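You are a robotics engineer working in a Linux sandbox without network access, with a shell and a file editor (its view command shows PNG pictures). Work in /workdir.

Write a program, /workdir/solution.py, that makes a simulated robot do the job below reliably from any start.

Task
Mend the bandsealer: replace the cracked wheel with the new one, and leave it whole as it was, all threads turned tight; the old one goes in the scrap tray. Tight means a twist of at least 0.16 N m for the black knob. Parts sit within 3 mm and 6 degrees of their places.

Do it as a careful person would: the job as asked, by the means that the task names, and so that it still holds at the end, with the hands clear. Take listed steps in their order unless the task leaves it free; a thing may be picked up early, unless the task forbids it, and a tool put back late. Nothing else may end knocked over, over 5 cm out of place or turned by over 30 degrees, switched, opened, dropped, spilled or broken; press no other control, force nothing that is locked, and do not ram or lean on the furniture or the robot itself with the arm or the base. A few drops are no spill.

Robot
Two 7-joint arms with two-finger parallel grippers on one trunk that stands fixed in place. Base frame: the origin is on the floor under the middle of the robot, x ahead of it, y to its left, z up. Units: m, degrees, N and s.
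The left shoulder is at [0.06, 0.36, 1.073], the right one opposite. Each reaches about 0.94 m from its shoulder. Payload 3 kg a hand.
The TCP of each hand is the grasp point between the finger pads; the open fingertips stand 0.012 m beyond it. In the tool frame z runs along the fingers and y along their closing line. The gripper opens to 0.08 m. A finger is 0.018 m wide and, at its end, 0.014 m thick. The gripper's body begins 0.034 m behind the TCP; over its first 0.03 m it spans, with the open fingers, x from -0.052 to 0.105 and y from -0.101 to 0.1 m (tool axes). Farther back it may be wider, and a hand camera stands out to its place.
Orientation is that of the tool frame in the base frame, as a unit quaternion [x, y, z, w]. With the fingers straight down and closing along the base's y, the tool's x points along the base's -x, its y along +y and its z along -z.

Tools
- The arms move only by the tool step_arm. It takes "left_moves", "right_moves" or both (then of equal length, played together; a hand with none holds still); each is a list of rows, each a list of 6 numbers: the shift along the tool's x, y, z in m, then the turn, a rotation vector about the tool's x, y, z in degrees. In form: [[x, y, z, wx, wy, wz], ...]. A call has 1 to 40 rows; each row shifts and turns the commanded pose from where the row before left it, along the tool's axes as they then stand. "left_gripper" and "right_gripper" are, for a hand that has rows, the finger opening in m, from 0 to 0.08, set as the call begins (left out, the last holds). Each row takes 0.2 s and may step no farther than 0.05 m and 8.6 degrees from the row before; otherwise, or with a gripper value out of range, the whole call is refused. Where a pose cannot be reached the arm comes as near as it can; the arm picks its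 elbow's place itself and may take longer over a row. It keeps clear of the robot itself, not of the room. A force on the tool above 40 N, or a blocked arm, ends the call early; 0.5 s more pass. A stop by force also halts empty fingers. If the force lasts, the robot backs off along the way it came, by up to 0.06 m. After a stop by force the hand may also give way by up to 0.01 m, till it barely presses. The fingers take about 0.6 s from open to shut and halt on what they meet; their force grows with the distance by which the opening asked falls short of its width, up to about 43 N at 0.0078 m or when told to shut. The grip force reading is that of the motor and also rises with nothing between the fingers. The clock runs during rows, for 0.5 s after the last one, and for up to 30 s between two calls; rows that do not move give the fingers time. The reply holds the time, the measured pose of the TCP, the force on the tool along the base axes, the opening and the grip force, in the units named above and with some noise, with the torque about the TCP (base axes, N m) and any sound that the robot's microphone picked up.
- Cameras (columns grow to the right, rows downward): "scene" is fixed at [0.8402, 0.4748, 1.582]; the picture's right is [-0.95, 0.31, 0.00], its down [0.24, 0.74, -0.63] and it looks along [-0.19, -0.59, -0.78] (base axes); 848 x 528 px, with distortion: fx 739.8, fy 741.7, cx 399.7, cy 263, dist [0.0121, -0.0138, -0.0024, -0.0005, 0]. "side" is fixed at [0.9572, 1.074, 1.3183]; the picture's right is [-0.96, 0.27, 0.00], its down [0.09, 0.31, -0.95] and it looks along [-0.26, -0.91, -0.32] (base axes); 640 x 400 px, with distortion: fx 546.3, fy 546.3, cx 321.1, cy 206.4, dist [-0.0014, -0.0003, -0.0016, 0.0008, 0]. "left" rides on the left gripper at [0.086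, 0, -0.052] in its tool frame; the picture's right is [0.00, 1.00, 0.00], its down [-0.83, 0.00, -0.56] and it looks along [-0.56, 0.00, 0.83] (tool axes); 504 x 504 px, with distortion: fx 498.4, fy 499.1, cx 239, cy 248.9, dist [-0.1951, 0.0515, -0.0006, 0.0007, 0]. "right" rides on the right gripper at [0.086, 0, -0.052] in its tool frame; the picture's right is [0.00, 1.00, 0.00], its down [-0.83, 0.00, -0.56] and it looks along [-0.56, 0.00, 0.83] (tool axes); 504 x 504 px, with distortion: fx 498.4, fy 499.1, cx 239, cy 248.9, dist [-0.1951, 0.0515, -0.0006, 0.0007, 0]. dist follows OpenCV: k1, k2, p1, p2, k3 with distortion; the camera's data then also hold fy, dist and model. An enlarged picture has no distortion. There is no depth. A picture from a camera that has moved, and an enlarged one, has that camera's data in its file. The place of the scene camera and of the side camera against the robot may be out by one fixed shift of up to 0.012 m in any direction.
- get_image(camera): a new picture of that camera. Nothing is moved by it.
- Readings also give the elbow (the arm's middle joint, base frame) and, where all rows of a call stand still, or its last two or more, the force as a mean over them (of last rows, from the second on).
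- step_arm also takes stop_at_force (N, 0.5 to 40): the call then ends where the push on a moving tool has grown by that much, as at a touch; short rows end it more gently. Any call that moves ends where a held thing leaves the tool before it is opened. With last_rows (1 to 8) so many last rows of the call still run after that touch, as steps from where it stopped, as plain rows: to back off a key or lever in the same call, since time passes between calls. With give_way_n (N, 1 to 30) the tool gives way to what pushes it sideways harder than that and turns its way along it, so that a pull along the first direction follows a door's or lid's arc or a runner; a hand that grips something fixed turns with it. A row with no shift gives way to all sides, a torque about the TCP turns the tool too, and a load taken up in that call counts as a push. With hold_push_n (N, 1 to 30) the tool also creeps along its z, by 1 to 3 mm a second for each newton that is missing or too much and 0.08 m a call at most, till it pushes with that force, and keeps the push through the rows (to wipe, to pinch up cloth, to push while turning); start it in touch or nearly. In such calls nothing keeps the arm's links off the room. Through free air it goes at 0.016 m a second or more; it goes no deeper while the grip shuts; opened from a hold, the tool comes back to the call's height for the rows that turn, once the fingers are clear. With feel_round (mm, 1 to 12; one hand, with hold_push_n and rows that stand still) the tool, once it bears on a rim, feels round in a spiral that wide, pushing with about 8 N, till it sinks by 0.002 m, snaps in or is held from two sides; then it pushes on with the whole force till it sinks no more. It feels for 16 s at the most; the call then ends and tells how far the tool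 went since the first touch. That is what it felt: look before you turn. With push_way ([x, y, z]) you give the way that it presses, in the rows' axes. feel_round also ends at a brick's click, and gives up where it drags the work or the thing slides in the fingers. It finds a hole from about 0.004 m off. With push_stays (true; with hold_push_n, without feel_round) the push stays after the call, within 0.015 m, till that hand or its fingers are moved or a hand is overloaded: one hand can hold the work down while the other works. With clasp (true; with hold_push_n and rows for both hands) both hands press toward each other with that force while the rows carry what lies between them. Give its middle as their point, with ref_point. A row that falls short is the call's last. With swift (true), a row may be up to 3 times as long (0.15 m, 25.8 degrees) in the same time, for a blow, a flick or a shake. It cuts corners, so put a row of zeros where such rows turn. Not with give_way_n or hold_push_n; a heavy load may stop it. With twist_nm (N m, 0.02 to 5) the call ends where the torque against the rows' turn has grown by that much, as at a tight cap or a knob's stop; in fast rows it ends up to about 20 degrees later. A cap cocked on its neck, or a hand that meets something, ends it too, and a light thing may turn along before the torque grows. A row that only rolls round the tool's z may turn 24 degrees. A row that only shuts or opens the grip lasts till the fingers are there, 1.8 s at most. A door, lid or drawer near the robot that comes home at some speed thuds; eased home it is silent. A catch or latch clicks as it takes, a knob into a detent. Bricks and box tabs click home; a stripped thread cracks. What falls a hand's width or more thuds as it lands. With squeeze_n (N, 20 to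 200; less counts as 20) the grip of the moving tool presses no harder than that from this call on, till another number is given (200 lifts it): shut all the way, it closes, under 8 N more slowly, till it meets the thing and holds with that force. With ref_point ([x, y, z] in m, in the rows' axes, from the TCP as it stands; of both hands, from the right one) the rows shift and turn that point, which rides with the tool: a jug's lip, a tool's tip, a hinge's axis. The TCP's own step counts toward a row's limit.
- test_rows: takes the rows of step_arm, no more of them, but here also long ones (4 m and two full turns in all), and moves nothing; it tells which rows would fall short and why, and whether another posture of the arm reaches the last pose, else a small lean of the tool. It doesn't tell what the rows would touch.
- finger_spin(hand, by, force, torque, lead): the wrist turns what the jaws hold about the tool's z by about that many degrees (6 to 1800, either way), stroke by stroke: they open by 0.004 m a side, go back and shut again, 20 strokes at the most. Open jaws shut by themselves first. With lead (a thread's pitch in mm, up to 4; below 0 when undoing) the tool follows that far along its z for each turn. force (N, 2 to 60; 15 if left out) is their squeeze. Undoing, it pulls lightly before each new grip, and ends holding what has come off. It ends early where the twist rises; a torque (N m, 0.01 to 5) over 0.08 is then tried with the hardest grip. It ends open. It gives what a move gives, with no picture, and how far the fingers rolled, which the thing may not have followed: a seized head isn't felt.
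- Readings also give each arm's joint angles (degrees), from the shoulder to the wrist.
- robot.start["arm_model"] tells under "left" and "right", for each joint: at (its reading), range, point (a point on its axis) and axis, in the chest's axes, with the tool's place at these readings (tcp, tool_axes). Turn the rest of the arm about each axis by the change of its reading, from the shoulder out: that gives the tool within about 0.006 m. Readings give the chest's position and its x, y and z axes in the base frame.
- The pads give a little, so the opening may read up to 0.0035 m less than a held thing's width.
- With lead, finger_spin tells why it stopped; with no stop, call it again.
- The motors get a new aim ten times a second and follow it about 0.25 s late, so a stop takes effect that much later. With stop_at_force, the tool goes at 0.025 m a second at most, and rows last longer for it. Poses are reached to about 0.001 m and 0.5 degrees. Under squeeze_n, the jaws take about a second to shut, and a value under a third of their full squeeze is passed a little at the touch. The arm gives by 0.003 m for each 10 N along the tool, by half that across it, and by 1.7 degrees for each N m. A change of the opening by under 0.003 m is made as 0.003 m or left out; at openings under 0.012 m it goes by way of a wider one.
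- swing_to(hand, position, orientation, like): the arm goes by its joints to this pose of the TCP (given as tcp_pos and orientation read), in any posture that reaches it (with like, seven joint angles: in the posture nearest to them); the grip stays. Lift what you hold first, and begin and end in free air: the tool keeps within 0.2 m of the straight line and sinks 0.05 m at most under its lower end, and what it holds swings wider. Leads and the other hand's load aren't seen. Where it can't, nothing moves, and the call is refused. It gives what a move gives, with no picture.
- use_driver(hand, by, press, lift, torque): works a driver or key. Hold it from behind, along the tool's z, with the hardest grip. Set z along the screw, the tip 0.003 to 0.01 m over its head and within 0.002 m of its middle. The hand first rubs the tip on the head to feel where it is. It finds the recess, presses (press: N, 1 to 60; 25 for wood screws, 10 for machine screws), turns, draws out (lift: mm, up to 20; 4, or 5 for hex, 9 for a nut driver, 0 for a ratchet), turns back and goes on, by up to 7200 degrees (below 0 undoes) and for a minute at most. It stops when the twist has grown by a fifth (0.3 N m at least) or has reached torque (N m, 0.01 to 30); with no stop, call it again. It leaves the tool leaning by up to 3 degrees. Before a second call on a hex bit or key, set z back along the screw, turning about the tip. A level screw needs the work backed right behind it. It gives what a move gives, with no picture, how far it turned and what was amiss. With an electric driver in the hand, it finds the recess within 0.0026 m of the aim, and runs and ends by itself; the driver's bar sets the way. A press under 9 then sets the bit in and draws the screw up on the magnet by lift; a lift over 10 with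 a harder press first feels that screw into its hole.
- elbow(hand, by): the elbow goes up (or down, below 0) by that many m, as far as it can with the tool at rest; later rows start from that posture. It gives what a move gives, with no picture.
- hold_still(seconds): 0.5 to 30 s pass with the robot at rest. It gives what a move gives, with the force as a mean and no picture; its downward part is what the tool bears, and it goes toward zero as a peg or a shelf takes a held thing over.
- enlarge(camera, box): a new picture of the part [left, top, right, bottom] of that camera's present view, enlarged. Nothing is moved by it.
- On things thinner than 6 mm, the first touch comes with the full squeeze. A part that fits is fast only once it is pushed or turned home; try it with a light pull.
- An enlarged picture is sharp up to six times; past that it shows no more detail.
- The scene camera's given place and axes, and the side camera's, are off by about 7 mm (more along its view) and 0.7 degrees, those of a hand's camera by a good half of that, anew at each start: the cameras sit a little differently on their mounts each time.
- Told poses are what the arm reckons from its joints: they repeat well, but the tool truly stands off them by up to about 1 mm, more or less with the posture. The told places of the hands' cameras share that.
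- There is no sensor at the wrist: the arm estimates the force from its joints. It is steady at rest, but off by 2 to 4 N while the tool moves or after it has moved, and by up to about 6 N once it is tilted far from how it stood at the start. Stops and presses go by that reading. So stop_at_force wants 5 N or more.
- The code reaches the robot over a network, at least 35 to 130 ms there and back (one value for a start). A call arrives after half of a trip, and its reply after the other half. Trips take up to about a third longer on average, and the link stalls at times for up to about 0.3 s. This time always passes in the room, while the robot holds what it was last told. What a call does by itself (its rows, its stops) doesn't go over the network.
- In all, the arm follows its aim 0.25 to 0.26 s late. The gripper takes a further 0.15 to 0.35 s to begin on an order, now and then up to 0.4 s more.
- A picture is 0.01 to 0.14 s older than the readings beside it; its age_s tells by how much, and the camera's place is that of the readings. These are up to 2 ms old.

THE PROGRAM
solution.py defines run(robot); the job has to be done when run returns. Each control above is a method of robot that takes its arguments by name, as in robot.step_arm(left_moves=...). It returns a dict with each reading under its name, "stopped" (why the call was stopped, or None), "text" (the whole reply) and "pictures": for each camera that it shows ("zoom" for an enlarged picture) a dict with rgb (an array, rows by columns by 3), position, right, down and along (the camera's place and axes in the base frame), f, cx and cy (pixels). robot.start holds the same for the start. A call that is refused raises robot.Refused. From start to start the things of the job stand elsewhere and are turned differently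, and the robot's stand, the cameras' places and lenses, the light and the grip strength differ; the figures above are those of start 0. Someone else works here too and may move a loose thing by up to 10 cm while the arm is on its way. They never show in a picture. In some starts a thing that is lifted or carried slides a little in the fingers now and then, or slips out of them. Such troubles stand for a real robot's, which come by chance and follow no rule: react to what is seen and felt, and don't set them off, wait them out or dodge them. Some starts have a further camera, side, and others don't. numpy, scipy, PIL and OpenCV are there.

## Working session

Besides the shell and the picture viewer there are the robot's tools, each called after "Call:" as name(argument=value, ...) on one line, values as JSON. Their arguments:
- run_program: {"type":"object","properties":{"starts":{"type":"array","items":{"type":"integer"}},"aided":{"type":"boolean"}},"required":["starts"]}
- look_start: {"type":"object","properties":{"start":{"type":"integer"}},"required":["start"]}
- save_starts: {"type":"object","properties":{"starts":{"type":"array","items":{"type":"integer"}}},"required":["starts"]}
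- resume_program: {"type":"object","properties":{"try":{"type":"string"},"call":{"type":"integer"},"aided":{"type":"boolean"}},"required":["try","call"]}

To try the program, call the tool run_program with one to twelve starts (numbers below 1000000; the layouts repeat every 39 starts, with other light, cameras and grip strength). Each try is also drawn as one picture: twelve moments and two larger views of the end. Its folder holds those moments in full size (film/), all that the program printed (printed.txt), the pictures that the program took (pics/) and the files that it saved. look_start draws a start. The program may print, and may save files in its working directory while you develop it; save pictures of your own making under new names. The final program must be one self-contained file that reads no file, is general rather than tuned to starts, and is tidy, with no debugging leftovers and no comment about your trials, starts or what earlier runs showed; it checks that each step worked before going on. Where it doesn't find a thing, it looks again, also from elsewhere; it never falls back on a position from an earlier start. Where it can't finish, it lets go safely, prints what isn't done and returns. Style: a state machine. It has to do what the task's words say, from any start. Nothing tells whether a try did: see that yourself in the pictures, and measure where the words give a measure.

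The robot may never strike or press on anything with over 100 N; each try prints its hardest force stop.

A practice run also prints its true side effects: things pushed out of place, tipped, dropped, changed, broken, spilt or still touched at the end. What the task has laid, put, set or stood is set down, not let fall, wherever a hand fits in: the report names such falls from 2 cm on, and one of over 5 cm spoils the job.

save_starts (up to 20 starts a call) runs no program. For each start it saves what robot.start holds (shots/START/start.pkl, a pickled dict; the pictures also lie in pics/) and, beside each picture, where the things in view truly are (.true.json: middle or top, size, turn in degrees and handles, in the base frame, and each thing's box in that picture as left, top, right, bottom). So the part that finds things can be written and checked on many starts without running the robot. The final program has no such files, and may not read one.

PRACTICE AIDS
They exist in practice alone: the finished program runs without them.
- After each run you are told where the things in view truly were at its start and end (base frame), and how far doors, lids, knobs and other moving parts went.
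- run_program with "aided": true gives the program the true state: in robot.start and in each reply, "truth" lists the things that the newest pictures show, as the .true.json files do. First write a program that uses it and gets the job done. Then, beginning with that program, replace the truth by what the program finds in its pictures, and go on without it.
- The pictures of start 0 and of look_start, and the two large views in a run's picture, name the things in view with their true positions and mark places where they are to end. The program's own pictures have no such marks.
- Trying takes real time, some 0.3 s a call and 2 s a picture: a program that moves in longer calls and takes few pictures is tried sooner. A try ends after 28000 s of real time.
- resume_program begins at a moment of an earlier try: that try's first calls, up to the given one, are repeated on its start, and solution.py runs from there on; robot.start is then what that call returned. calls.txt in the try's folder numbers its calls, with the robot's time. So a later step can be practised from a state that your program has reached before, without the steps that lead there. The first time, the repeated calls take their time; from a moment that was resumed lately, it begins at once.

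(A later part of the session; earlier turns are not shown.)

```bash
cd /workdir && cat src/c_fit.py src/d_hand.py
```

```text
# ----------------------------------------------------------------------------------- outline fits
# An outline is a list of edges (points, towards, image): the image rises across the edge in the
# direction "towards". All are given in the frame of the thing that they belong to.

def circle(radius, z, count=48):
    angles = np.linspace(0, 2 * np.pi, count, endpoint=False)
    return np.stack([radius * np.cos(angles), radius * np.sin(angles), np.full(count, float(z))], 1)


def side_on(eye):
    """Whether an eye, given in a part's frame, is too low to make out its face."""
    return abs(unit(eye)[2]) < 0.15


def line(a, b, towards, image, count=10):
    return np.linspace(a, b, count), np.tile(np.asarray(towards, float), (count, 1)), image


def rim(radius, z, image, sign=1, count=48):
    return circle(radius, z, count), sign * circle(1.0, 0, count), image


def arc(radius, z, image, eye, near, side, sign=1, count=48, chamfer=0.0):
    """The half of a cylinder's upper (side 1) or lower (side -1) rim that is near the eye, or the other half."""
    points, outward = circle(radius, z, count), circle(1.0, 0, count)
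    facing, elevation = ((eye - points) * outward).sum(1), abs(eye[2] - z)
    points -= chamfer * np.where((abs(facing) > elevation)[:, None], outward, side * UP)
    facing *= 1 if near else -1
    order = np.roll(np.arange(count), -facing.argmin())
    order = order[facing[order] > 0]
    return points[order], sign * (outward[order] * (not side_on(eye)) + 0.2 * side * UP), image


def drum(radius, top, foot, image, eye, **style):
    """The two arcs that bound a cylinder as the eye sees it."""
    return [arc(radius, top, image, eye, eye[2] < top, 1, **style),
            arc(radius, foot, image, eye, eye[2] > foot, -1, **style)]


def flanks(section, top, foot, image, eye):
    """The two lines that bound a prism's sides as the eye sees it."""
    sights = section - eye
    bearings = np.arctan2(np.cross(-eye, sights)[:, 2], sights[:, :2] @ -eye[:2])
    corners = section[[bearings.argmin(), bearings.argmax()]]
    count = int(10 * np.hypot(*unit(eye)[:2]) ** 2)
    return [line(corner + top * UP, corner + foot * UP, unit(corner), image, count) for corner in corners]


def tyre_outline(view, eye):
    top, foot = -HUB_H, HUB_H - WHEEL_H
    return (drum(WHEEL_R, top, foot, view.colourless, eye, chamfer=TYRE_CHAMFER)
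            + flanks(circle(WHEEL_R, 0), top - TYRE_CHAMFER, foot + TYRE_CHAMFER, view.colourless, eye))


def wheel_outline(view, eye):
    edges = tyre_outline(view, eye)
    if not side_on(eye):
        edges += drum(HUB_R, -0.0002, -HUB_H, view.colourless, eye, sign=-1)
        for quarter in range(4):
            out, along = turn("z", 90 * quarter)[:, :2].T
            edges.append(line(HOLE_HALF * (out - 0.75 * along), HOLE_HALF * (out + 0.75 * along), out, view.light))
    return edges


def knob_outline(view, eye):
    def lobed(points):
        angle = np.arctan2(points[:, 1], points[:, 0])
        return points * (1 - KNOB_LOBE / KNOB_R * np.outer(1 - np.cos(8 * angle), [1, 1, 0]))

    top, foot = -KNOB_CHAMFER, KNOB_CHAMFER - KNOB_H
    arcs = drum(KNOB_R, 0, -KNOB_H, view.shade, eye, count=96, chamfer=KNOB_CHAMFER)
    edges = flanks(lobed(circle(KNOB_R, 0, 96)), top, foot, view.shade, eye)
    if not side_on(eye):
        arcs.append(arc(KNOB_R, top, view.shade, eye, True, 0, sign=-1, count=96))
        edges.append(rim(BORE_R, 0, view.shade))
    return edges + [(lobed(points), towards, image) for points, towards, image in arcs]


def sealer_outline(view, eye):
    """The tyre of the wheel on the shaft, and the tops of the drive wheel and the pulleys."""
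    discs = [(DRIVE_WHEEL, rim(DRIVE_WHEEL_R, 0, view.light, sign=-1))]
    discs += [(middle, rim(PULLEY_R, 0, view.colourless, sign=-1, count=24)) for middle in PULLEYS]
    return tyre_outline(view, eye) + [(points + middle, towards, image) for middle, (points, towards, image) in discs]


def finger_outline(view, eye):
    """The edges of the dark finger pads, in the frame of the camera on its nominal mount."""
    half, top, tip, thick, edges = 0.0086, -0.00613, 0.00948, 0.0094, []
    for side in (-1, 1):
        near, far, outer = (side * (view.opening / 2 + y) for y in (0.0025, thick - 0.002, thick))
        edges += [line([half, outer, top + 0.002], [half, outer, tip - 0.003], [0, side, 0], view.light),
                  line([half, near, top], [half, far, top], [-1, 0, 0], view.light),
                  line([half - 0.0005, near, tip], [half - 0.0005, far, tip], [1, 0, 1], view.light)]
    return [(apply(inverse(CAMERA_MOUNT), points), towards @ CAMERA_MOUNT[:3, :3], image)
            for points, towards, image in edges]


def projected(view, frame, outline):
    """For each edge of an outline: its points, their pixels, the normals there, and its image."""
    local = inverse(view.camera) @ frame
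    for points, towards, image in outline(view, inverse(local)[:3, 3]):
        if len(points) >= 3:
            uv = view.pixels(apply(local, points))
            tangent = np.gradient(uv, axis=0)
            normal = tangent[:, ::-1] * [1, -1] / (np.linalg.norm(tangent, axis=1, keepdims=True) + 1e-9)
            normal *= np.sign(((view.pixels(apply(local, points + 1e-4 * towards)) - uv) * normal).sum(1))[:, None]
            yield points, uv, normal, image


def sweep(view, frame, outline, radius):
    """Slide an outline of about this radius over the picture, nearer and farther too.

    Gives the best contrast across its edges, and the pose where that is found.
    """
    local = apply(inverse(view.camera), frame[:3, 3])
    scale, middle = view.focal[0] / max(local[2], 0.05), view.pixels(local)
    step = max(0.001 * scale, 1.5)
    across = np.arange(-7, 8) * step
    zooms = 1 + np.arange(-3, 4) * min(0.7 * step / (radius * scale), 0.012 / max(local[2], 0.05))
    trials = np.stack(np.meshgrid(across, across, zooms), -1).reshape(-1, 1, 3)
    total, count = 0, 0
    for _, uv, normal, image in projected(view, frame, outline):
        centres = middle + trials[..., :2] + (uv - middle) * trials[..., 2:]
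        outer, inner = (view.sample(image, centres + side * 0.8 * step * normal, np.nan) for side in (1, -1))
        total, count = total + np.nansum(np.clip((outer - inner) / 0.15, -1, 1), 1), count + len(uv)
    *shift, zoom = trials[np.argmax(total), 0]
    sight = view.sights(np.add(middle, shift))
    moved = unit(sight) * np.linalg.norm(local) / zoom - local
    return np.max(total) / count, pose(view.camera[:3, :3] @ moved) @ frame


def find_edges(view, frame, outline, reach, masked):
    """Search across each edge of an outline; gives model points, pixels found, edge normals and the count tried."""
    steps = np.arange(-reach, reach + 0.01, 0.25)
    found, tried, total = [], 0, 0
    for points, uv, normal, image in projected(view, frame, outline):
        across = uv[:, None] + steps[:, None] * normal[:, None]
        profile = map_coordinates(image, [across[..., 1], across[..., 0]], order=1, mode="nearest")
        slope = gaussian_filter1d(profile, 3 + reach / 4, axis=1, order=1, mode="nearest") / 0.25
        peak = (slope * (1 - 0.5 * (steps / reach) ** 2)).argmax(1)
        inner, row = np.clip(peak, 1, len(steps) - 2), np.arange(len(uv))
        before, at, after = slope[row, inner - 1], slope[row, inner], slope[row, inner + 1]
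        offset = steps[inner] + np.clip((before - after) / np.minimum(before - 2 * at + after, -1e-9), -4, 4) / 8
        seen = (uv > 3).all(1) & (uv < view.size - 4).all(1)
        if masked:
            seen[seen] = view.clear[uv[seen, 1].astype(int), uv[seen, 0].astype(int)]
        good = seen & (peak == inner) & (at > 0.008)
        tried, total = tried + seen.sum(), total + len(seen)
        found.append((points[good], (uv + offset[:, None] * normal)[good], normal[good]))
    return (*(np.concatenate(column) for column in zip(*found)), max(tried, 0.45 * total))


def fit_outline(view, guess, outline, slack, reaches=(0.0012, 0.0007, 0.0005), masked=True):
    """Refine a pose by its outline. slack: how far each of the six coordinates is free to stray.

    Gives the pose and the share of the visible outline that was found where the pose puts it.
    """
    x, slack, to_camera = np.zeros(6), np.asarray(slack, float), inverse(view.camera)
    scale = view.focal[0] / max(apart(view.camera, guess)[0], 0.11)
    for reach in np.clip(scale * np.array(reaches), 2.5, 16):
        points, pixels, normals, tried = find_edges(view, nudge(guess, x * slack), outline, reach, masked)
        if len(points) < 20:
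            return guess, 0.0

        def misses(x):
            return ((view.pixels(apply(to_camera @ nudge(guess, x * slack), points)) - pixels) * normals).sum(1)

        def residuals(x):
            return np.append(np.arcsinh(misses(x) / (0.15 * reach)), x)

        x = least_squares(residuals, x, loss="soft_l1", f_scale=1.0, max_nfev=15).x
    return nudge(guess, x * slack), float((abs(misses(x)) < 1.0).sum() / tried)


def measure_mount(view):
    """The hand camera's true place on the tool, from where it sees the fingers, and a rating of that."""
    points, towards, _ = zip(*finger_outline(view, None))
    points, towards = np.concatenate(points), np.concatenate(towards)
    across, deep = np.arange(-0.010, 0.0101, 0.001), np.arange(-0.02, 0.0201, 0.001)
    shifts = np.stack(np.meshgrid(across, across, deep), -1).reshape(-1, 1, 3)
    shade = cv2.GaussianBlur(view.shade, (0, 0), 1.5)
    outer, inner = (view.sample(shade, view.pixels(points + shifts + step * towards), np.nan)
                    for step in (0.001, -0.001))
    guess = view.camera @ pose(shifts[np.nansum(np.clip(outer - inner, -0.5, 0.5), 1).argmax(), 0])
    slack, reaches = [0.003] * 3 + [0.01, 0.01, 0.3], (0.002, 0.001, 0.0005, 0.0005)
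    seen, share = fit_outline(view, guess, finger_outline, slack, reaches, masked=False)
    return CAMERA_MOUNT @ inverse(seen) @ view.camera, share


@dataclass(eq=False)
class Part:
    """A loose part, alike on both faces: what it looks like, how it is gripped, and where it was last seen."""
    name: str
    colour: str
    face_outline: Callable  # its outline for an eye above its middle
    radius: float
    height: float
    symmetry: int  # it looks the same when turned by this angle
    keyed: bool  # whether it matters how it is turned
    depth: float  # the TCP grips it this far under its top
    pose: np.ndarray = None  # None while its place is not known
    last: np.ndarray = None  # where to look for it first
    set_down: bool = True  # False from when it is picked up until it is put down again

    @property
    def foot(self):
        """Points spread over its underside."""
        return np.vstack([circle(self.radius * share, -self.height, 24) for share in (0.2, 0.6, 1)])

    @property
    def rims(self):
        return np.vstack([circle(self.radius - 0.0005, z, 24) for z in (0, -self.height)])

    @property
    def flip(self):
        return pose(-self.height * UP, turn("x", 180))

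    def middle(self, place):
        return apply(place, -self.height / 2 * UP)

    def toppled(self, place):
        """Poses with the same middle, in all the ways in which it may lie."""
        return [pose(self.middle(place), rotation) @ pose(self.height / 2 * UP) for rotation in TOPPLES]

    def flat(self, place):
        """The pose into which it settles from a tipped one."""
        return yawed(yaw_of(place), np.append(self.middle(place)[:2], self.underside(place) + self.height))

    def tipped(self, tools, tip):
        """Tool poses that set it down on its rim, tipped by an angle, in place of flat."""
        rise = self.radius * abs(np.sin(np.radians(tip))) + (self.height - self.depth) * (np.cos(np.radians(tip)) - 1)
        return raised(tools @ pose(np.zeros(3), turn("y", tip)), rise)

    def stayed(self, before, after):
        change = inverse(before) @ after
        distance, angle = apart(np.eye(4), change)
        return distance < 0.004 and (angle if self.keyed else tilt_of(change)) < 8

    def note(self, place):
        self.pose = place if tilt_of(place) > LEVEL else levelled(place)

    def lose(self, near):
        self.pose, self.last = None, near[:3, 3]

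    def outline(self, view, eye):
        if eye[2] > -self.height / 2:
            return self.face_outline(view, eye)
        return [(apply(self.flip, points), towards @ self.flip[:3, :3], image)
                for points, towards, image in self.face_outline(view, apply(self.flip, eye))]

    def underside(self, place):
        """The height of its lowest point."""
        return apply(place, self.rims)[:, 2].min()

    def likeness(self, view, place):
        """How well its colour fills its silhouette at a pose, and ends there: 1 at best."""
        inside = np.zeros(view.clear.shape, np.uint8)
        cv2.fillConvexPoly(inside, cv2.convexHull(np.rint(view.project(apply(place, self.rims))).astype(np.int32)), 1)
        width = 0.25 * self.radius * view.focal[0] / apart(view.camera, place)[0]
        disc = cv2.getStructuringElement(cv2.MORPH_ELLIPSE, (2 * round(width) + 1,) * 2)
        bands = ((inside > cv2.erode(inside, disc)) & view.clear, (cv2.dilate(inside, disc) > inside) & view.clear)
        tint = -view.shade if self.colour == "dark" else view.colours[self.colour]
        filled, spilt = (tint[band].mean() if band.any() else np.nan for band in bands)
        return np.nan_to_num(np.clip((filled - spilt) / 0.7, 0, 1))

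    def measure(self, view, guess, others=(), tilt=0.3):
        """Its pose near a guess or near any of some other poses, and a rating of that: 1 at best."""
        def likeliest(starts, count):
            swept = [sweep(view, start, self.outline, self.radius) for start in starts]
            return [place for _, place in sorted(swept, key=lambda item: -item[0])[:count]]

        def fit(start):
            place, share = fit_outline(view, start, self.outline, [0.003] * 3 + [tilt, tilt, self.symmetry / 6])
            return place, share * self.likeness(view, place)

        tilt = 5.0 if len(others) or tilt_of(guess) > LEVEL else tilt
        places = likeliest([guess, *others], 2 + len(others) // 10) if len(others) else [guess]
        turns = [yawed(self.symmetry * quarter / 4) for quarter in range(4)]
        fits = [fit(guess)] + [fit(start) for place in places for start in likeliest([place @ t for t in turns], 2)]
        found, rating = fit(max(fits, key=lambda item: item[1] * (1.1 if item is fits[0] else 1))[0])
        if found[:3, 2] @ guess[:3, 2] < 0:
            found = found @ self.flip
        turned, face_seen = yaw_of(inverse(guess) @ found), not side_on(apply(inverse(found), view.camera[:3, 3]))
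        return found @ yawed(wrap(turned, self.symmetry) * face_seen - turned), rating


# ------------------------------------------------------------------------------------------ hands

class Setback(Exception):
    """A step did not work out; the job recovers and tries again."""


class Hand:
    """One arm with its gripper and camera. Both hands share one dict of the latest readings."""

    def __init__(self, robot, name, readings):
        self.robot, self.name, self.readings = robot, name, readings
        model = readings["arm_model"][name]
        self.shoulder = np.add(readings["chest position"], model["point"][0])
        self.roll_sense, self.roll_middle = np.sign(model["axis"][6][2]), np.mean(model["range"][6])
        self.mount, self.mount_rating = CAMERA_MOUNT, 0.0  # the camera's best known place on the tool
        self.part, self.held = None, None  # what it holds, and that part's pose in the tool frame
        self.misses = []  # poses that it failed to reach

    @property
    def tool(self):
        rotation = Rotation.from_quat(self.readings[self.name + "_orientation"]).as_matrix()
        return pose(self.readings[self.name + "_tcp_pos"], rotation)

    @property
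    def opening(self):
        return self.readings[self.name + "_opening"]

    @property
    def calibrated(self):
        return self.mount_rating > 0

    @property
    def skin(self):
        """Points on the hand and on what it holds, in the tool frame."""
        skin = hand_skin(self.opening)
        return np.vstack([skin, apply(self.held, [*self.part.foot, *self.part.rims])]) if self.part else skin

    def call(self, control, **arguments):
        reply = getattr(self.robot, control)(**arguments)
        self.readings.update(reply)
        return reply

    def azimuth(self, tools):
        offset = tools[..., :2, 3] - self.shoulder[:2]
        return np.degrees(np.arctan2(offset[..., 1], offset[..., 0]))

    def roll(self, tools):
        """About how far the last joint would stand from the middle of its range."""
        return wrap(yaw_of(tools) - self.azimuth(tools) - self.roll_sense * self.roll_middle)

    def turn_between(self, start, goal):
        """The change of yaw from a pose like the present one to a goal, the way that the wrist can."""
        short = wrap(yaw_of(goal) - yaw_of(start))
        rolled = self.roll_sense * (self.readings[self.name + "_joint angles"][6] - self.roll_middle)
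        wanted = self.roll(goal) - rolled + wrap(self.azimuth(goal) - self.azimuth(start))
        return np.where(abs(short) < 5, short, wanted + wrap(short - wanted))

    def wrist(self, tools):
        along = tools[..., :3, 2]
        flange = tools[..., :3, 3] - WRIST_BACK * along
        outward = flange - self.shoulder
        return flange - WRIST_ASIDE * unit(outward - along * (outward * along).sum(-1, keepdims=True))

    def stretch(self, tools):
        return np.linalg.norm(self.wrist(tools) - self.shoulder, axis=-1)

    def strain(self, tools):
        """The cost of poses for the arm: 0 well within its reach, infinite beyond it."""
        stretch, roll = self.stretch(tools), abs(self.roll(tools))
        cost = (np.maximum(abs(stretch - 0.47) - 0.18, 0) / 0.04) ** 2 + (roll / 125) ** 6
        for miss in self.misses:
            near = np.linalg.norm(tools[..., :3, 3] - miss[:3, 3], axis=-1) < 0.1
            cost += 10 * (near & (np.linalg.norm(tools[..., :3, :3] - miss[:3, :3], axis=(-2, -1)) < 0.5))
        return np.where((stretch > 0.235) & (stretch < 0.714) & (roll < 155), cost, np.inf)

    def path(self, start, goal, step):
        """Poses along the straight way from start to goal, drawn in where that would be out of reach."""
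        yaw, change = yaw_of(start), float(self.turn_between(start, goal))
        leans = Rotation.from_matrix([turn("z", -yaw) @ start[:3, :3], turn("z", -yaw - change) @ goal[:3, :3]])
        angle = abs(change) + np.degrees((leans[0].inv() * leans[1]).magnitude())
        shares = np.linspace(0, 1, 2 + int(max(apart(start, goal)[0] / step, angle / 8)))
        poses = np.array([pose((1 - s) * start[:3, 3] + s * goal[:3, 3], turn("z", yaw + s * change) @ lean)
                          for s, lean in zip(shares, Slerp([0, 1], leans)(shares).as_matrix())])
        stretch = self.stretch(poses)
        excess = np.maximum(stretch - max(stretch[0], stretch[-1], 0.7), 0)
        poses[:, :3, 3] += excess[:, None] * unit(self.shoulder - self.wrist(poses))
        return poses

    def step(self, rows, **options):
        """Play some rows. Tells whether they ran to their end."""
        stopped = self.call("step_arm", **{self.name + "_moves": rows}, **options)["stopped"]
        self.check_grip()
        return not stopped

    def move(self, goal, step=0.03, guard=None):
        """Go straight to a pose; with guard (N), stop at a touch. Tells whether the way was free."""
        poses = self.path(self.tool, goal, step)
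        steps = inverse(poses[:-1]) @ poses[1:]
        turns = Rotation.from_matrix(steps[:, :3, :3]).as_rotvec(degrees=True)
        rows = np.hstack([steps[:, :3, 3], turns]).tolist() + [STILL]
        options = {"stop_at_force": guard} if guard else {}
        return all(self.step(rows[first:first + 40], **options) for first in range(0, len(rows), 40))

    def go(self, goal, step=0.03, guard=None):
        """A move that has to arrive."""
        if self.move(goal, step, guard) and apart(self.tool, goal)[0] > 0.002:
            self.move(goal, 0.005, TOUCH)
        distance, angle = apart(self.tool, goal)
        if distance > 0.004 or angle > 3:
            self.misses.append(goal)
            raise Setback(f"the {self.name} hand stopped {distance * 1000:.0f} mm short")

    def settle(self, goal, within):
        """Take up the sideways error that the joints' friction leaves of a move."""
        for _ in range(4):
            level = raised(goal, self.tool[2, 3] - goal[2, 3])
            distance, angle = apart(self.tool, level)
            if distance < within and angle < 0.7:
                break
            self.move(level, 0.003, TOUCH)

    def grip(self, opening):
        self.call("step_arm", **{self.name + "_moves": [STILL], self.name + "_gripper": opening}, squeeze_n=SQUEEZE)

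    def open(self, opening):
        if abs(self.opening - opening) > 0.003:
            self.grip(opening)

    def check_grip(self):
        if self.part and self.opening < 2 * self.part.radius - 0.008:
            part, self.part = self.part, None
            part.lose(self.tool)
            raise Setback(f"the {part.name} slipped out of the fingers")

    def view(self):
        """A picture of the hand's camera. Until the camera's place is sure, the picture serves to measure that, too."""
        picture, tool = self.call("get_image", camera=self.name)["pictures"][self.name], self.tool
        if self.mount_rating < 0.85 and not self.part:
            mount, rating = measure_mount(View(picture, tool @ CAMERA_MOUNT, tool, self.opening))
            if rating > max(self.mount_rating, 0.5):
                self.mount, self.mount_rating = mount, rating
        return View(picture, tool @ self.mount, tool, self.opening)
```

```bash
cd /workdir && cat src/e_room.py src/f_job.py
```

```text
# -------------------------------------------------------------------------------------- clearance

def box_skin(box, spacing):
    """Points spread over the faces of a box (x from, x to, y from, y to, z from, z to)."""
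    low, high = np.reshape(box, (3, 2)).T
    axes = [np.linspace(a, b, 2 + int((b - a) / spacing)) for a, b in zip(low, high)]
    points = np.stack(np.meshgrid(*axes), -1).reshape(-1, 3)
    return points[((points == low) | (points == high)).any(1)]


def beside_deck(x, y):
    """How far places in the sealer's frame lie outside its deck."""
    return np.maximum.reduce([DECK_BOX[0] - x, x - DECK_BOX[1], DECK_BOX[2] - y, y - DECK_BOX[3]])


def hand_skin(opening):
    finger = np.array([[x, opening / 2 + share * np.interp(z, *FINGER_TAPER), z]
                       for x in (-0.01, 0, 0.01) for share in (0, 0.5, 1) for z in np.linspace(-0.034, 0.012, 8)])
    return np.vstack([finger, finger * [1, -1, 1], *(box_skin(box, 0.013) for box in HAND_BOXES)])


class Room:
    """Heights of all that stands on the bench, on a grid in the sealer's frame."""
    CELL, HALF, LEVELS = 0.002, 0.55, 190

    def __init__(self):
        self.points = np.zeros((0, 3))  # what stereo has shown, in the base frame
        self.grid = Plan((0, 0), self.HALF, self.CELL).at(0.0)
        self.to_sealer = self.heights = self.distance = None

    def cells(self, points):
        """Grid indices (level, row, column) of points in the sealer's frame."""
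        index = np.rint((points - [-self.HALF, -self.HALF, BENCH_Z]) / self.CELL).astype(int)
        return tuple(np.moveaxis(np.clip(index, 0, [len(self.grid) - 1] * 2 + [self.LEVELS - 1]), -1, 0)[::-1])

    def forget(self, view, point):
        """Drop the points round a place, as far as a view shows it, so that it can be mapped anew."""
        near = np.linalg.norm(self.points - point, axis=1) < 0.15
        shown = (abs(view.project(self.points) / view.size - 0.5) < 0.35).all(1)
        self.points = self.points[~(near & shown)]

    def strange_things(self):
        """Heights of what stereo has shown beside the sealer, taller than any loose part."""
        x, y, z = (points := apply(self.to_sealer, self.points)).T
        points = points[(beside_deck(x, y) > 0.025) & (z > BENCH_Z + 0.048) & (np.maximum(abs(x), abs(y)) < self.HALF)]
        heights = np.full(self.grid.shape[:2], BENCH_Z, np.float32)
        np.maximum.at(heights, self.cells(points)[1:], points[:, 2] + 0.006)
        heights = cv2.morphologyEx(heights, cv2.MORPH_CLOSE, np.ones((21, 21)))
        return cv2.dilate(heights, cv2.getStructuringElement(cv2.MORPH_ELLIPSE, (5, 5)))

    def update(self, sealer, tray, parts):
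        """Work out the distance to the nearest thing. Height over a thing counts threefold."""
        self.to_sealer = inverse(sealer)
        heights, x, y = self.strange_things(), self.grid[..., 0], self.grid[..., 1]
        solids = [((x >= x0) & (x <= x1) & (y >= y0) & (y <= y1), top) for x0, x1, y0, y1, top in SEALER_BOXES]
        posts = list(SEALER_POSTS)
        for part in parts:
            middle, rims = (apply(self.to_sealer, p) for p in (part.middle(part.pose), apply(part.pose, part.rims)))
            radius = np.linalg.norm((rims - middle)[:, :2], axis=1).max()
            posts.append((np.append(middle[:2], rims[:, 2].max()), radius))
        solids += [(np.hypot(x - top[0], y - top[1]) <= radius, top[2]) for top, radius in posts]
        if tray is not None:
            outside = (abs(apply(inverse(tray) @ sealer, self.grid)[..., :2]) - TRAY_HALF).max(2)
            solids.append(((outside < 0.002) & (outside > -TRAY_WALL - 0.001), BENCH_Z + TRAY_H))
        for mask, top in solids:
            heights[mask] = np.maximum(heights[mask], top)
        if np.array_equal(heights, self.heights):
            return
        self.heights, self.distance, below = heights, np.zeros((self.LEVELS, *heights.shape), np.uint8), 0
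        for level in range(1, self.LEVELS):
            free = (heights < BENCH_Z + level * self.CELL).astype(np.uint8)
            below = np.minimum(cv2.distanceTransform(free, cv2.DIST_L2, 5), below + 3)
            self.distance[level] = np.minimum(below * self.CELL * 1000, 255)

    def gap(self, points):
        return self.distance[self.cells(apply(self.to_sealer, points))] / 1000

    def hidden(self, cameras, point, radius):
        """The share of a ring round a point that each camera cannot see."""
        ends = point + circle(radius, 0.006, 6)
        sights = np.linspace(cameras[..., None, :3, 3], ends, 50)
        return (self.gap(sights).min(0) == 0).mean(-1)

    def clearance(self, hand, tools, skin):
        """For a list of tool poses, the least gap of the skin's points, the wrist and the forearm."""
        points = skin @ tools[:, :3, :3].transpose(0, 2, 1) + tools[:, None, :3, 3]
        wrist, along = hand.wrist(tools), tools[:, :3, 2]
        inward = unit(hand.shoulder - wrist)
        arm = [tools[:, :3, 3] - back * along for back in (0.15, 0.21)] + [wrist + up * inward for up in (0.06, 0.12)]
        arm += [wrist + aside * unit(np.cross(along, inward)) for aside in (-0.04, 0, 0.04)]
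        return np.minimum(self.gap(points).min(1), self.gap(np.array(arm) - 2 / 3 * ARM_R * UP).min(0) - ARM_R)

    def cost(self, hand, tools, skin):
        """The cost of tool poses at which a part is taken or left, with the way in and out."""
        shape, tools = tools.shape[:-2], tools.reshape(-1, 4, 4)
        lifted = tools.copy()
        lifted[:, 2, 3] = np.maximum(tools[:, 2, 3], 0.05 - self.to_sealer[2, 3])
        cost = np.max([hand.strain(poses) for poses in (tools, backed(tools), lifted)], 0)
        cost = np.where(abs(tools[:, 2, 1]) < 0.15, cost + (lean_of(tools) / 30) ** 2, np.inf)
        gap = np.where(np.isfinite(cost), 0.02, 0)
        for back in (0, 0.015, 0.035, HOVER):
            free = gap > 0
            gap[free] = np.minimum(gap[free], self.clearance(hand, backed(tools[free], back), skin))
        return np.where(gap > 0, cost + ((0.02 - gap) / 0.008) ** 2 + 10 * (gap < 0.003), np.inf).reshape(shape)


# ---------------------------------------------------------------------------- looking and handling

@dataclass
class Berth:
    """Where a part may be taken or left: at one of some places, turned by any multiple of step."""
    places: list
    step: int = 10
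    play: float = LEAVE_PLAY
    lean: float = None  # given for the shaft, where only the fitter works and leans by this at most

    @property
    def tips(self):
        return TIPS if self.lean is None else TIPS[:1]


class Worker:
    """Knows where things are, and can look for, take and put down the loose parts."""

    def __init__(self, robot):
        readings = dict(robot.start)
        self.robot, self.room = robot, Room()
        self.hands = [Hand(robot, name, readings) for name in ("left", "right")]
        self.hand = self.fitter = self.hands[0]  # the hand in use, and the one that works at the shaft
        self.sealer = self.tray = None
        self.knob = Part("knob", "dark", knob_outline, KNOB_R, KNOB_H, 45, False, 0.003)
        self.old = Part("cracked wheel", "brown", wheel_outline, WHEEL_R, WHEEL_H, 90, False, 0.002)
        self.new = Part("new wheel", "red", wheel_outline, WHEEL_R, WHEEL_H, 90, True, 0.002)

    @property
    def bench(self):
        return USUAL_BENCH if self.sealer is None else self.sealer[2, 3] + BENCH_Z

    def on_shaft(self, place):
        return sideways(place, self.sealer) < 0.006 and tilt_of(place) < 15

    def over_shaft(self, height):
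        """The tool upright on the shaft's axis, with its camera on the side away from the drive wheel."""
        return self.sealer @ tool_pose(height * UP, 90)

    def handiest(self, point):
        return min(self.hands, key=lambda hand: abs(np.linalg.norm(point[:2] - hand.shoulder[:2]) - 0.52))

    def placed_parts(self):
        """The parts that are not in the hand and whose places are known."""
        return [part for part in (self.knob, self.old, self.new) if part is not self.hand.part and part.pose is not None]

    def map_room(self, without=None):
        self.room.update(self.sealer, self.tray, [part for part in self.placed_parts() if part is not without])

    # Getting about.

    def use(self, hand):
        """Work with this hand from now on; the other one waits at its own side."""
        if hand is not self.hand:
            self.park()
            self.hand = hand

    def park(self):
        self.travel(tool_pose(self.hand.shoulder + [0.3, 0.1 * np.sign(self.hand.shoulder[1]), 0.08], 0))

    def travel(self, goal):
        """Go to a pose in free air, rising on the way as far as the things in between require."""
        for corner in [goal] if self.sealer is None else self.way_to(goal):
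            distance, angle = apart(self.hand.tool, corner)
            if distance > 0.002 or angle > 1:
                self.hand.go(corner)

    def way_to(self, goal):
        hand, start = self.hand, self.hand.tool
        self.map_room()
        lowest = max(min(start[2, 3], goal[2, 3]), self.bench + CRUISE * (sideways(start, goal) > 0.03))
        for height in np.arange(lowest, max(lowest, self.bench + HIGH) + 0.06, 0.01):
            first, last = (raised(end, max(height - end[2, 3], 0)) for end in (start, goal))
            if self.room.clearance(hand, raised(hand.path(first, last, 0.01), -0.008), hand.skin).min() > 0.012:
                return first, last, goal
        raise Setback("there is no clear way")

    # Looking.

    def overlook(self, point, attempt=0, height=HIGH):
        """A picture of a place from above; further attempts look from other sides."""
        hand = self.hand
        tools = np.array([tool_pose([0, 0, 0], yaw, lean) for yaw in YAWS for lean in range(-20, 31, 10)])
        cameras = tools @ hand.mount
        length = (self.bench + height + cameras[:, 2, 3] - point[2]) / -cameras[:, 2, 2]
        tools[:, :3, 3] = point - length[:, None] * cameras[:, :3, 2] - cameras[:, :3, 3]
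        side = np.degrees(np.arctan2(*(point[:2] - FRONT)[::-1])) + (0, 50, -50)[attempt % 3]
        cost = hand.strain(tools) + (wrap(yaw_of(tools) - side) / 40) ** 2 + (lean_of(cameras) / 45) ** 4
        cost += (np.linalg.norm(tools[:, :2, 3] - FRONT, axis=1) / 0.3) ** 4
        if self.sealer is not None:
            self.map_room()
            cost += 30 * self.room.hidden(tools @ hand.mount, point, 0.035)
            cost[self.room.clearance(hand, tools, hand.skin) < 0.05] = np.inf
        if np.isfinite(cost.min()):
            if not hand.part:
                hand.open(0.05)
            self.travel(tools[cost.argmin()])
        return hand.view()

    def scan(self, view):
        """Add what a view shows to the map, with two more pictures from a little to the side and behind."""
        views, inward = [view], self.hand.shoulder - view.tool[:3, 3]
        for axis in unit(view.tool[:3, :2].T * [1, 1, 0]):
            self.hand.move(pose(np.copysign(0.04, axis @ inward) * axis) @ view.tool)
            views.append(self.hand.view())
        self.room.points = np.vstack([self.room.points, stereo_points(views)])

    def leads(self, last, spot):
        """Places worth a look: the last known one, what the fixed cameras suggest, the whole bench."""
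        if last is not None:
            yield np.append(last[:2], self.bench)
        middle = FRONT + [0.2, 0] if self.sealer is None else self.sealer[:2, 3]
        cameras = [name for name in ("scene", "side") if name in self.robot.start["pictures"]]
        views = [View(self.robot.get_image(camera=name)["pictures"][name]) for name in cameras]
        spots = [item for view in views for item in spot(view, Plan(middle, 0.6, 0.003))]
        for _, place in sorted(spots, key=lambda item: -item[0])[:4]:
            yield place[:3, 3]
        for x, y in ((0, 0), (0, 0.25), (0, -0.25), (0.22, 0.12), (0.22, -0.12), (-0.22, 0.12), (-0.22, -0.12)):
            yield np.append(middle + [x, y], self.bench)

    def find_sealer(self):
        for attempt, point in enumerate(self.leads(None, spot_sealer)):
            self.use(self.handiest(point))
            view = self.overlook(point, attempt)
            if any(self.measure_sealer(view, guess) for _, guess in spot_sealer(view, Plan(point, 0.3))):
                return
        raise Setback("the sealer is not to be seen")

    def measure_sealer(self, view, guess):
        """Tells whether a view shows the sealer near a guess, and notes its pose if so."""
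        found, share = fit_outline(view, guess, sealer_outline, [0.01] * 3 + [0.3, 0.3, 5],
                                   (0.008, 0.005, 0.003, 0.001, 0.0005, 0.0005))
        if share < 0.55 or not self.hand.calibrated:
            return False
        self.sealer = levelled(found)
        self.old.pose, self.knob.pose = self.sealer, raised(self.sealer, KNOB_H)
        return True

    def find_tray(self):
        spot = partial(spot_tray, bench=self.bench, least=0.2)
        for attempt, point in enumerate(self.leads(None if self.tray is None else self.tray[:3, 3], spot)):
            view = self.overlook(point, attempt)
            seen = spot_tray(view, Plan(point, 0.3), self.bench)
            if seen:
                self.tray = seen[0][1]
                return view
        raise Setback("the scrap tray is not to be seen")

    def supported(self, part, place, margin):
        """Whether there is anything for a part to rest on at a pose: the bench, the tray or the sealer."""
        x, y, _ = apply(inverse(self.sealer), part.middle(place))
        height = part.underside(place) - self.sealer[2, 3]
        by_tray = self.tray is not None and apart(self.tray, place)[0] < 0.1
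        on_sealer = beside_deck(x, y) < margin / 2 and DECK_Z - margin < height < STUD_TOP + margin
        return on_sealer or beside_deck(x, y) > 0 and -margin < height - BENCH_Z < margin + TRAY_H * by_tray

    def spots(self, part, view, plan):
        """Candidates (score, pose) for a part: lone patches of its colour and size, on the bench or the sealer."""
        found = []
        for floor in self.sealer[2, 3] + np.array([BENCH_Z, DECK_Z, 0.004]):
            patch = view.read(view.colours[part.colour], plan.at(floor + part.height / 2))
            score = plan.ring_mean(patch, 0, part.radius) - plan.ring_mean(patch, 1.4 * part.radius, 1.9 * part.radius)
            found += [(value, pose(point)) for value, point in plan.peaks(score, floor + part.height, 0.3, 8)]
        return sorted((item for item in found if self.supported(part, item[1], 0.02)), key=lambda item: -item[0])

    def identify(self, part, view, guesses):
        """Fits (pose, rating) of a part, standing or toppled, near any of some guesses; the best first."""
        def sound(fits):
            return [(found, rating) for found, rating in fits if self.supported(part, found, 0.015)]

        fits = sound(part.measure(view, guess) for guess in guesses[:6])
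        if all(rating < GOOD for _, rating in fits):
            fits += sound(part.measure(view, guess, part.toppled(guess)) for guess in guesses[:3])
        return sorted(fits, key=lambda fit: -fit[1])

    def detect(self, part, view, plan):
        return self.identify(part, view, [place for _, place in self.spots(part, view, plan)])

    def find(self, part):
        """Where a part is. If that is not known, search from high up and then look closer."""
        if part.pose is not None:
            return part.pose
        for attempt, point in enumerate(self.leads(part.last, partial(self.spots, part))):
            view, tried = self.overlook(point, attempt), []
            candidates = [place for place, rating in self.detect(part, view, Plan(point, 0.3)) if rating > FAINT]
            if candidates:
                self.scan(view)
                self.map_room()
            for place in candidates:
                if all(apart(place, other)[0] > 0.03 for other in tried) and len(tried) < 3:
                    tried.append(place)
                    if self.room.hidden(view.camera, place[:3, 3], 0.01) < 0.6 and self.confirm(part, place):
                        return part.pose
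        raise Setback(f"the {part.name} is not to be seen")

    def confirm(self, part, place):
        """Tells whether a closer look, too, shows a part at a pose. A faint fit will do if it agrees closely."""
        view = self.overlook(part.middle(place), height=LOW)
        for found, rating in self.identify(part, view, [place])[:1]:
            distance = np.linalg.norm(part.middle(found) - part.middle(place))
            if distance < 0.025 and rating > (FAINT if distance < 0.008 else FAIR):
                part.note(found)
                self.scan(view)
        return part.pose is not None

    def refine(self, part, view=None):
        """Measure a part from close by. Tells whether it is about where it was thought to be."""
        def credit(fit):
            return fit[1] * (2 if part.stayed(expected, fit[0]) else apart(expected, fit[0])[0] < 0.04)

        view, expected = view or self.hand.view(), part.pose
        best = part.measure(view, expected)
        if credit(best) < GOOD:
            best = max([best, *self.detect(part, view, Plan(expected[:2, 3], 0.05))], key=credit)
        if credit(best) < FAIR:
            part.lose(expected)
            return False
        part.note(best[0])
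        return part.stayed(expected, part.pose)

    def review(self, place):
        """Look whether the loose things round a place are still where they were."""
        if self.tray is not None and sideways(self.tray, place) < 0.22:
            self.find_tray()
        for part in self.placed_parts():
            if sideways(part.pose, place) < 0.2 and not self.on_shaft(part.pose):
                self.refine(part, self.overlook(part.middle(part.pose), height=LOW))
                self.find(part)

    # Choosing grips.

    def costs(self, hand, part, berth, tools):
        """What it costs a hand to serve a berth with each of these tool poses."""
        cost = self.room.cost(hand, tools, hand_skin(2 * part.radius + berth.play))
        if berth.lean is None:
            return cost
        turned = wrap(yaw_of(tools) - yaw_of(self.over_shaft(0)))
        allowed = (hand is self.fitter) & (abs(turned) < 50) & (lean_of(tools) < berth.lean)
        return np.where(allowed, cost + (turned / 45) ** 2, np.inf)

    def grip_costs(self, hand, part, berth, rows=PLAIN_ROWS, tips=(0,)):
        """The cost of each grip on a part at a berth."""
        tools = np.array([backed(place, part.depth) @ GRIPS[rows] for place in berth.places])
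        costs = [self.costs(hand, part, berth, part.tipped(tools, tip)) + (tip / 15) ** 2 for tip in tips]
        costs = np.min(costs, (0, 1))
        return np.min([np.roll(costs, shift, 1) for shift in range(0, len(YAWS), berth.step // YAWS.step)], 0)

    def rests(self, part):
        """Free places to leave a part for a while."""
        places = [self.sealer @ pose(foot + part.height * UP) for foot in RESTS]
        return [place for place in places if self.room.gap(apply(raised(place, 0.012), part.foot)).min() > 0.003]

    def plan(self, part, berth):
        """The hand and tool pose to take a part to a berth, and the resting place on the way if one is needed."""
        def taking(hand, place, rows=PLAIN_ROWS):
            here = Berth([place], 360, TAKE_PLAY, SHAFT_LEAN if self.on_shaft(place) else None)
            hovering = backed(backed(place, part.depth) @ GRIPS[rows]) @ hand.mount
            blind = 10 * self.room.hidden(hovering, part.middle(place), 0.8 * part.radius)
            return self.grip_costs(hand, part, here, rows) + GRIP_COSTS[rows] + blind + (hand is not self.hand)

        self.map_room(without=part)
        there = {hand: self.grip_costs(hand, part, berth) for hand in self.hands}
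        options = [(taking(hand, part.pose) + there[hand], PLAIN_ROWS, hand, part.pose, None) for hand in self.hands]
        if min(option[0].min() for option in options) > 12:
            onwards = [(Berth([place], 90), min((taking(hand, place) + there[hand]).min() for hand in self.hands))
                       for place in self.rests(part)]
            tips = TIPS if tilt_of(part.pose) > LEVEL else TIPS[:1]
            for hand, place in product(self.hands, [part.pose, part.pose @ part.flip][:1 + (tilt_of(part.pose) > 60)]):
                here = taking(hand, place, ALL_ROWS)
                rows = here.min(1).argsort()[:12]
                for rest, onward in onwards:
                    if np.isfinite(here.min() + onward):
                        costs = here[rows] + self.grip_costs(hand, part, rest, rows, tips) + 2 * onward + 3
                        options.append((costs, rows, hand, place, rest))
        costs, rows, hand, part.pose, rest = min(options, key=lambda option: option[0].min())
        if not np.isfinite(costs.min()):
            self.room.forget(self.overlook(part.pose[:3, 3]), part.pose[:3, 3])
            part.lose(part.pose)
            raise Setback(f"the {part.name} cannot be reached")
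        return hand, backed(part.pose, part.depth) @ GRIPS[rows].reshape(-1, 4, 4)[costs.argmin()], rest

    # Handling.

    def approach(self, hand, part, tool):
        """Bring the open fingers round a part. Tells whether it stayed in its place meanwhile."""
        offset = pose(tool[:3, 3] - part.pose[:3, 3], tool[:3, :3])
        self.use(hand)
        if not hand.calibrated:
            self.overlook(part.pose[:3, 3])
        hand.open(2 * part.radius + TAKE_PLAY)
        self.travel(backed(tool))
        if not self.refine(part):
            return False
        place, tool = part.pose, pose(part.pose[:3, 3]) @ offset
        hand.go(backed(tool, 0.035))
        hand.go(tool, 0.005, TOUCH)
        hand.settle(tool, 0.001)
        if self.refine(part):
            return True
        self.map_room(without=part)
        if self.room.hidden(tool @ hand.mount, part.middle(place), 0.8 * part.radius) > 0:
            part.pose = place
            return True
        hand.go(backed(tool))
        return False

    def lift(self, part):
        """Close the fingers on a part, and draw it up off the shaft and away from what stands close by."""
        hand = self.hand
        hand.grip(0.0)
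        if abs(hand.opening - 2 * part.radius) > 0.004:
            part.lose(part.pose)
            raise Setback(f"the fingers did not close on the {part.name}")
        hand.part, hand.held, part.set_down = part, inverse(hand.tool) @ part.pose, False
        stud = self.sealer[2, 3] + STUD_TOP - part.underside(part.pose)
        if not hand.move(raised(hand.tool, 0.012 + max(stud, 0) * self.on_shaft(part.pose)), 0.005, PULL):
            self.put(part.pose)
            raise Setback(f"the {part.name} is stuck")
        self.map_room()
        tools = np.array([pose(shift) @ hand.tool for shift in [(0, 0, 0), *circle(0.012, 0, 12)]])
        gaps = np.minimum(self.room.clearance(hand, tools, hand.skin), 0.012) * np.isfinite(hand.strain(tools))
        if gaps.argmax():
            hand.go(tools[gaps.argmax()], 0.004, TOUCH)

    def reach_for(self, part, berth):
        """Get the open fingers round a part, in a grip fit for a berth. Gives the resting place, if one is needed."""
        for _ in range(4):
            self.find(part)
            hand, tool, rest = self.plan(part, berth)
            if self.approach(hand, part, tool):
                return rest
        raise Setback(f"the {part.name} does not stay in one place")

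    def take(self, part, berth):
        """End up holding a part in a grip fit for a berth, changing grip or hand at a resting place if need be."""
        if self.hand.part is part:
            return
        for _ in range(3):
            rest = self.reach_for(part, berth)
            self.lift(part)
            if rest is None:
                return
            self.put(self.carry(rest, 0.04))
        raise Setback(f"there is no good grip on the {part.name}")

    def gauge(self):
        """Measure how the part sits in the fingers, where it may slide or swing. Tells whether it is as thought."""
        hand, view = self.hand, self.hand.view()
        part, expected = hand.part, hand.tool @ hand.held
        found, rating = part.measure(view, expected, tilt=3.0)
        if rating < GOOD:
            swung = [hand.tool @ pose(np.zeros(3), turn("y", swing)) @ hand.held for swing in range(-75, 76, 10)]
            found, rating = part.measure(view, expected, swung)
        if rating < FAINT:
            return True
        change = inverse(expected) @ found
        hand.held = hand.held @ (change if tilt_of(change) > 2.5 else levelled(change))
        return part.stayed(expected, found)

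    def carry(self, berth, height):
        """Bring the held part to a height over a berth. Gives the pose at which it is to be left."""
        hand, part = self.hand, self.hand.part
        flat = np.array([place @ yawed(angle) for place in berth.places for angle in range(0, 360, berth.step)])
        self.map_room()
        for _ in range(3):
            tools = np.concatenate([part.tipped(flat @ inverse(hand.held), tip) for tip in berth.tips])
            cost = self.costs(hand, part, berth, tools) + np.repeat(berth.tips, len(flat)) ** 2 / 15 ** 2
            cost += (hand.turn_between(hand.tool, tools) / 200) ** 2
            cost += np.linalg.norm(tools[:, :3, 3] - hand.tool[:3, 3], axis=1) / 0.1
            if not np.isfinite(cost.min()):
                break
            goal = tools[cost.argmin()] @ hand.held
            self.travel(raised(tools[cost.argmin()], height))
            if self.gauge():
                return goal
        raise Setback(f"the {part.name} cannot be put down as it is held")

    def put(self, goal):
        """Let the held part down to a pose, feeling for what is under it, and leave it there."""
        hand = self.hand
        tool = goal @ inverse(hand.held)
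        if hand.tool[2, 3] > tool[2, 3] + 0.03:
            hand.go(raised(tool, 0.035))
            hand.move(raised(tool, 0.006), 0.005, TOUCH)
        if hand.tool[2, 3] > tool[2, 3] + 0.014:
            raise Setback(f"something is in the {hand.part.name}'s way")
        if hand.move(raised(tool, -0.015), 0.002, TOUCH):
            raise Setback(f"there is nothing under the {hand.part.name}")
        self.release()

    def slip_over(self, goal, mouth):
        """Lower the held part over the stud to a pose; the close fit begins at the height mouth above that."""
        hand = self.hand
        tool = goal @ inverse(hand.held)
        clear = self.sealer[2, 3] + STUD_TOP - goal[2, 3] + hand.part.height + 0.004
        for height in sorted({clear, mouth + 0.004}, reverse=True):
            hand.go(raised(tool, height), 0.003, TOUCH)
            hand.settle(raised(tool, height), 0.0005)
        hand.move(raised(tool, -0.002), 0.002, TOUCH)
        if hand.tool[2, 3] > tool[2, 3] + 0.003:
            down = (hand.tool[:3, :3].T @ -UP).tolist()
            hand.step([STILL] * 2, hold_push_n=12, feel_round=3, push_way=down)
        if hand.tool[2, 3] > tool[2, 3] + 0.003:
            raise Setback(f"the {hand.part.name} does not go down over the shaft")

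    def release(self):
        """Open the fingers, draw back and look where the part stands."""
        hand, part = self.hand, self.hand.part
        part.pose, part.set_down, hand.part = part.flat(hand.tool @ hand.held), True, None
        hand.open(2 * part.radius + LEAVE_PLAY)
        hand.go(backed(hand.tool), 0.015)
        self.refine(part)
```

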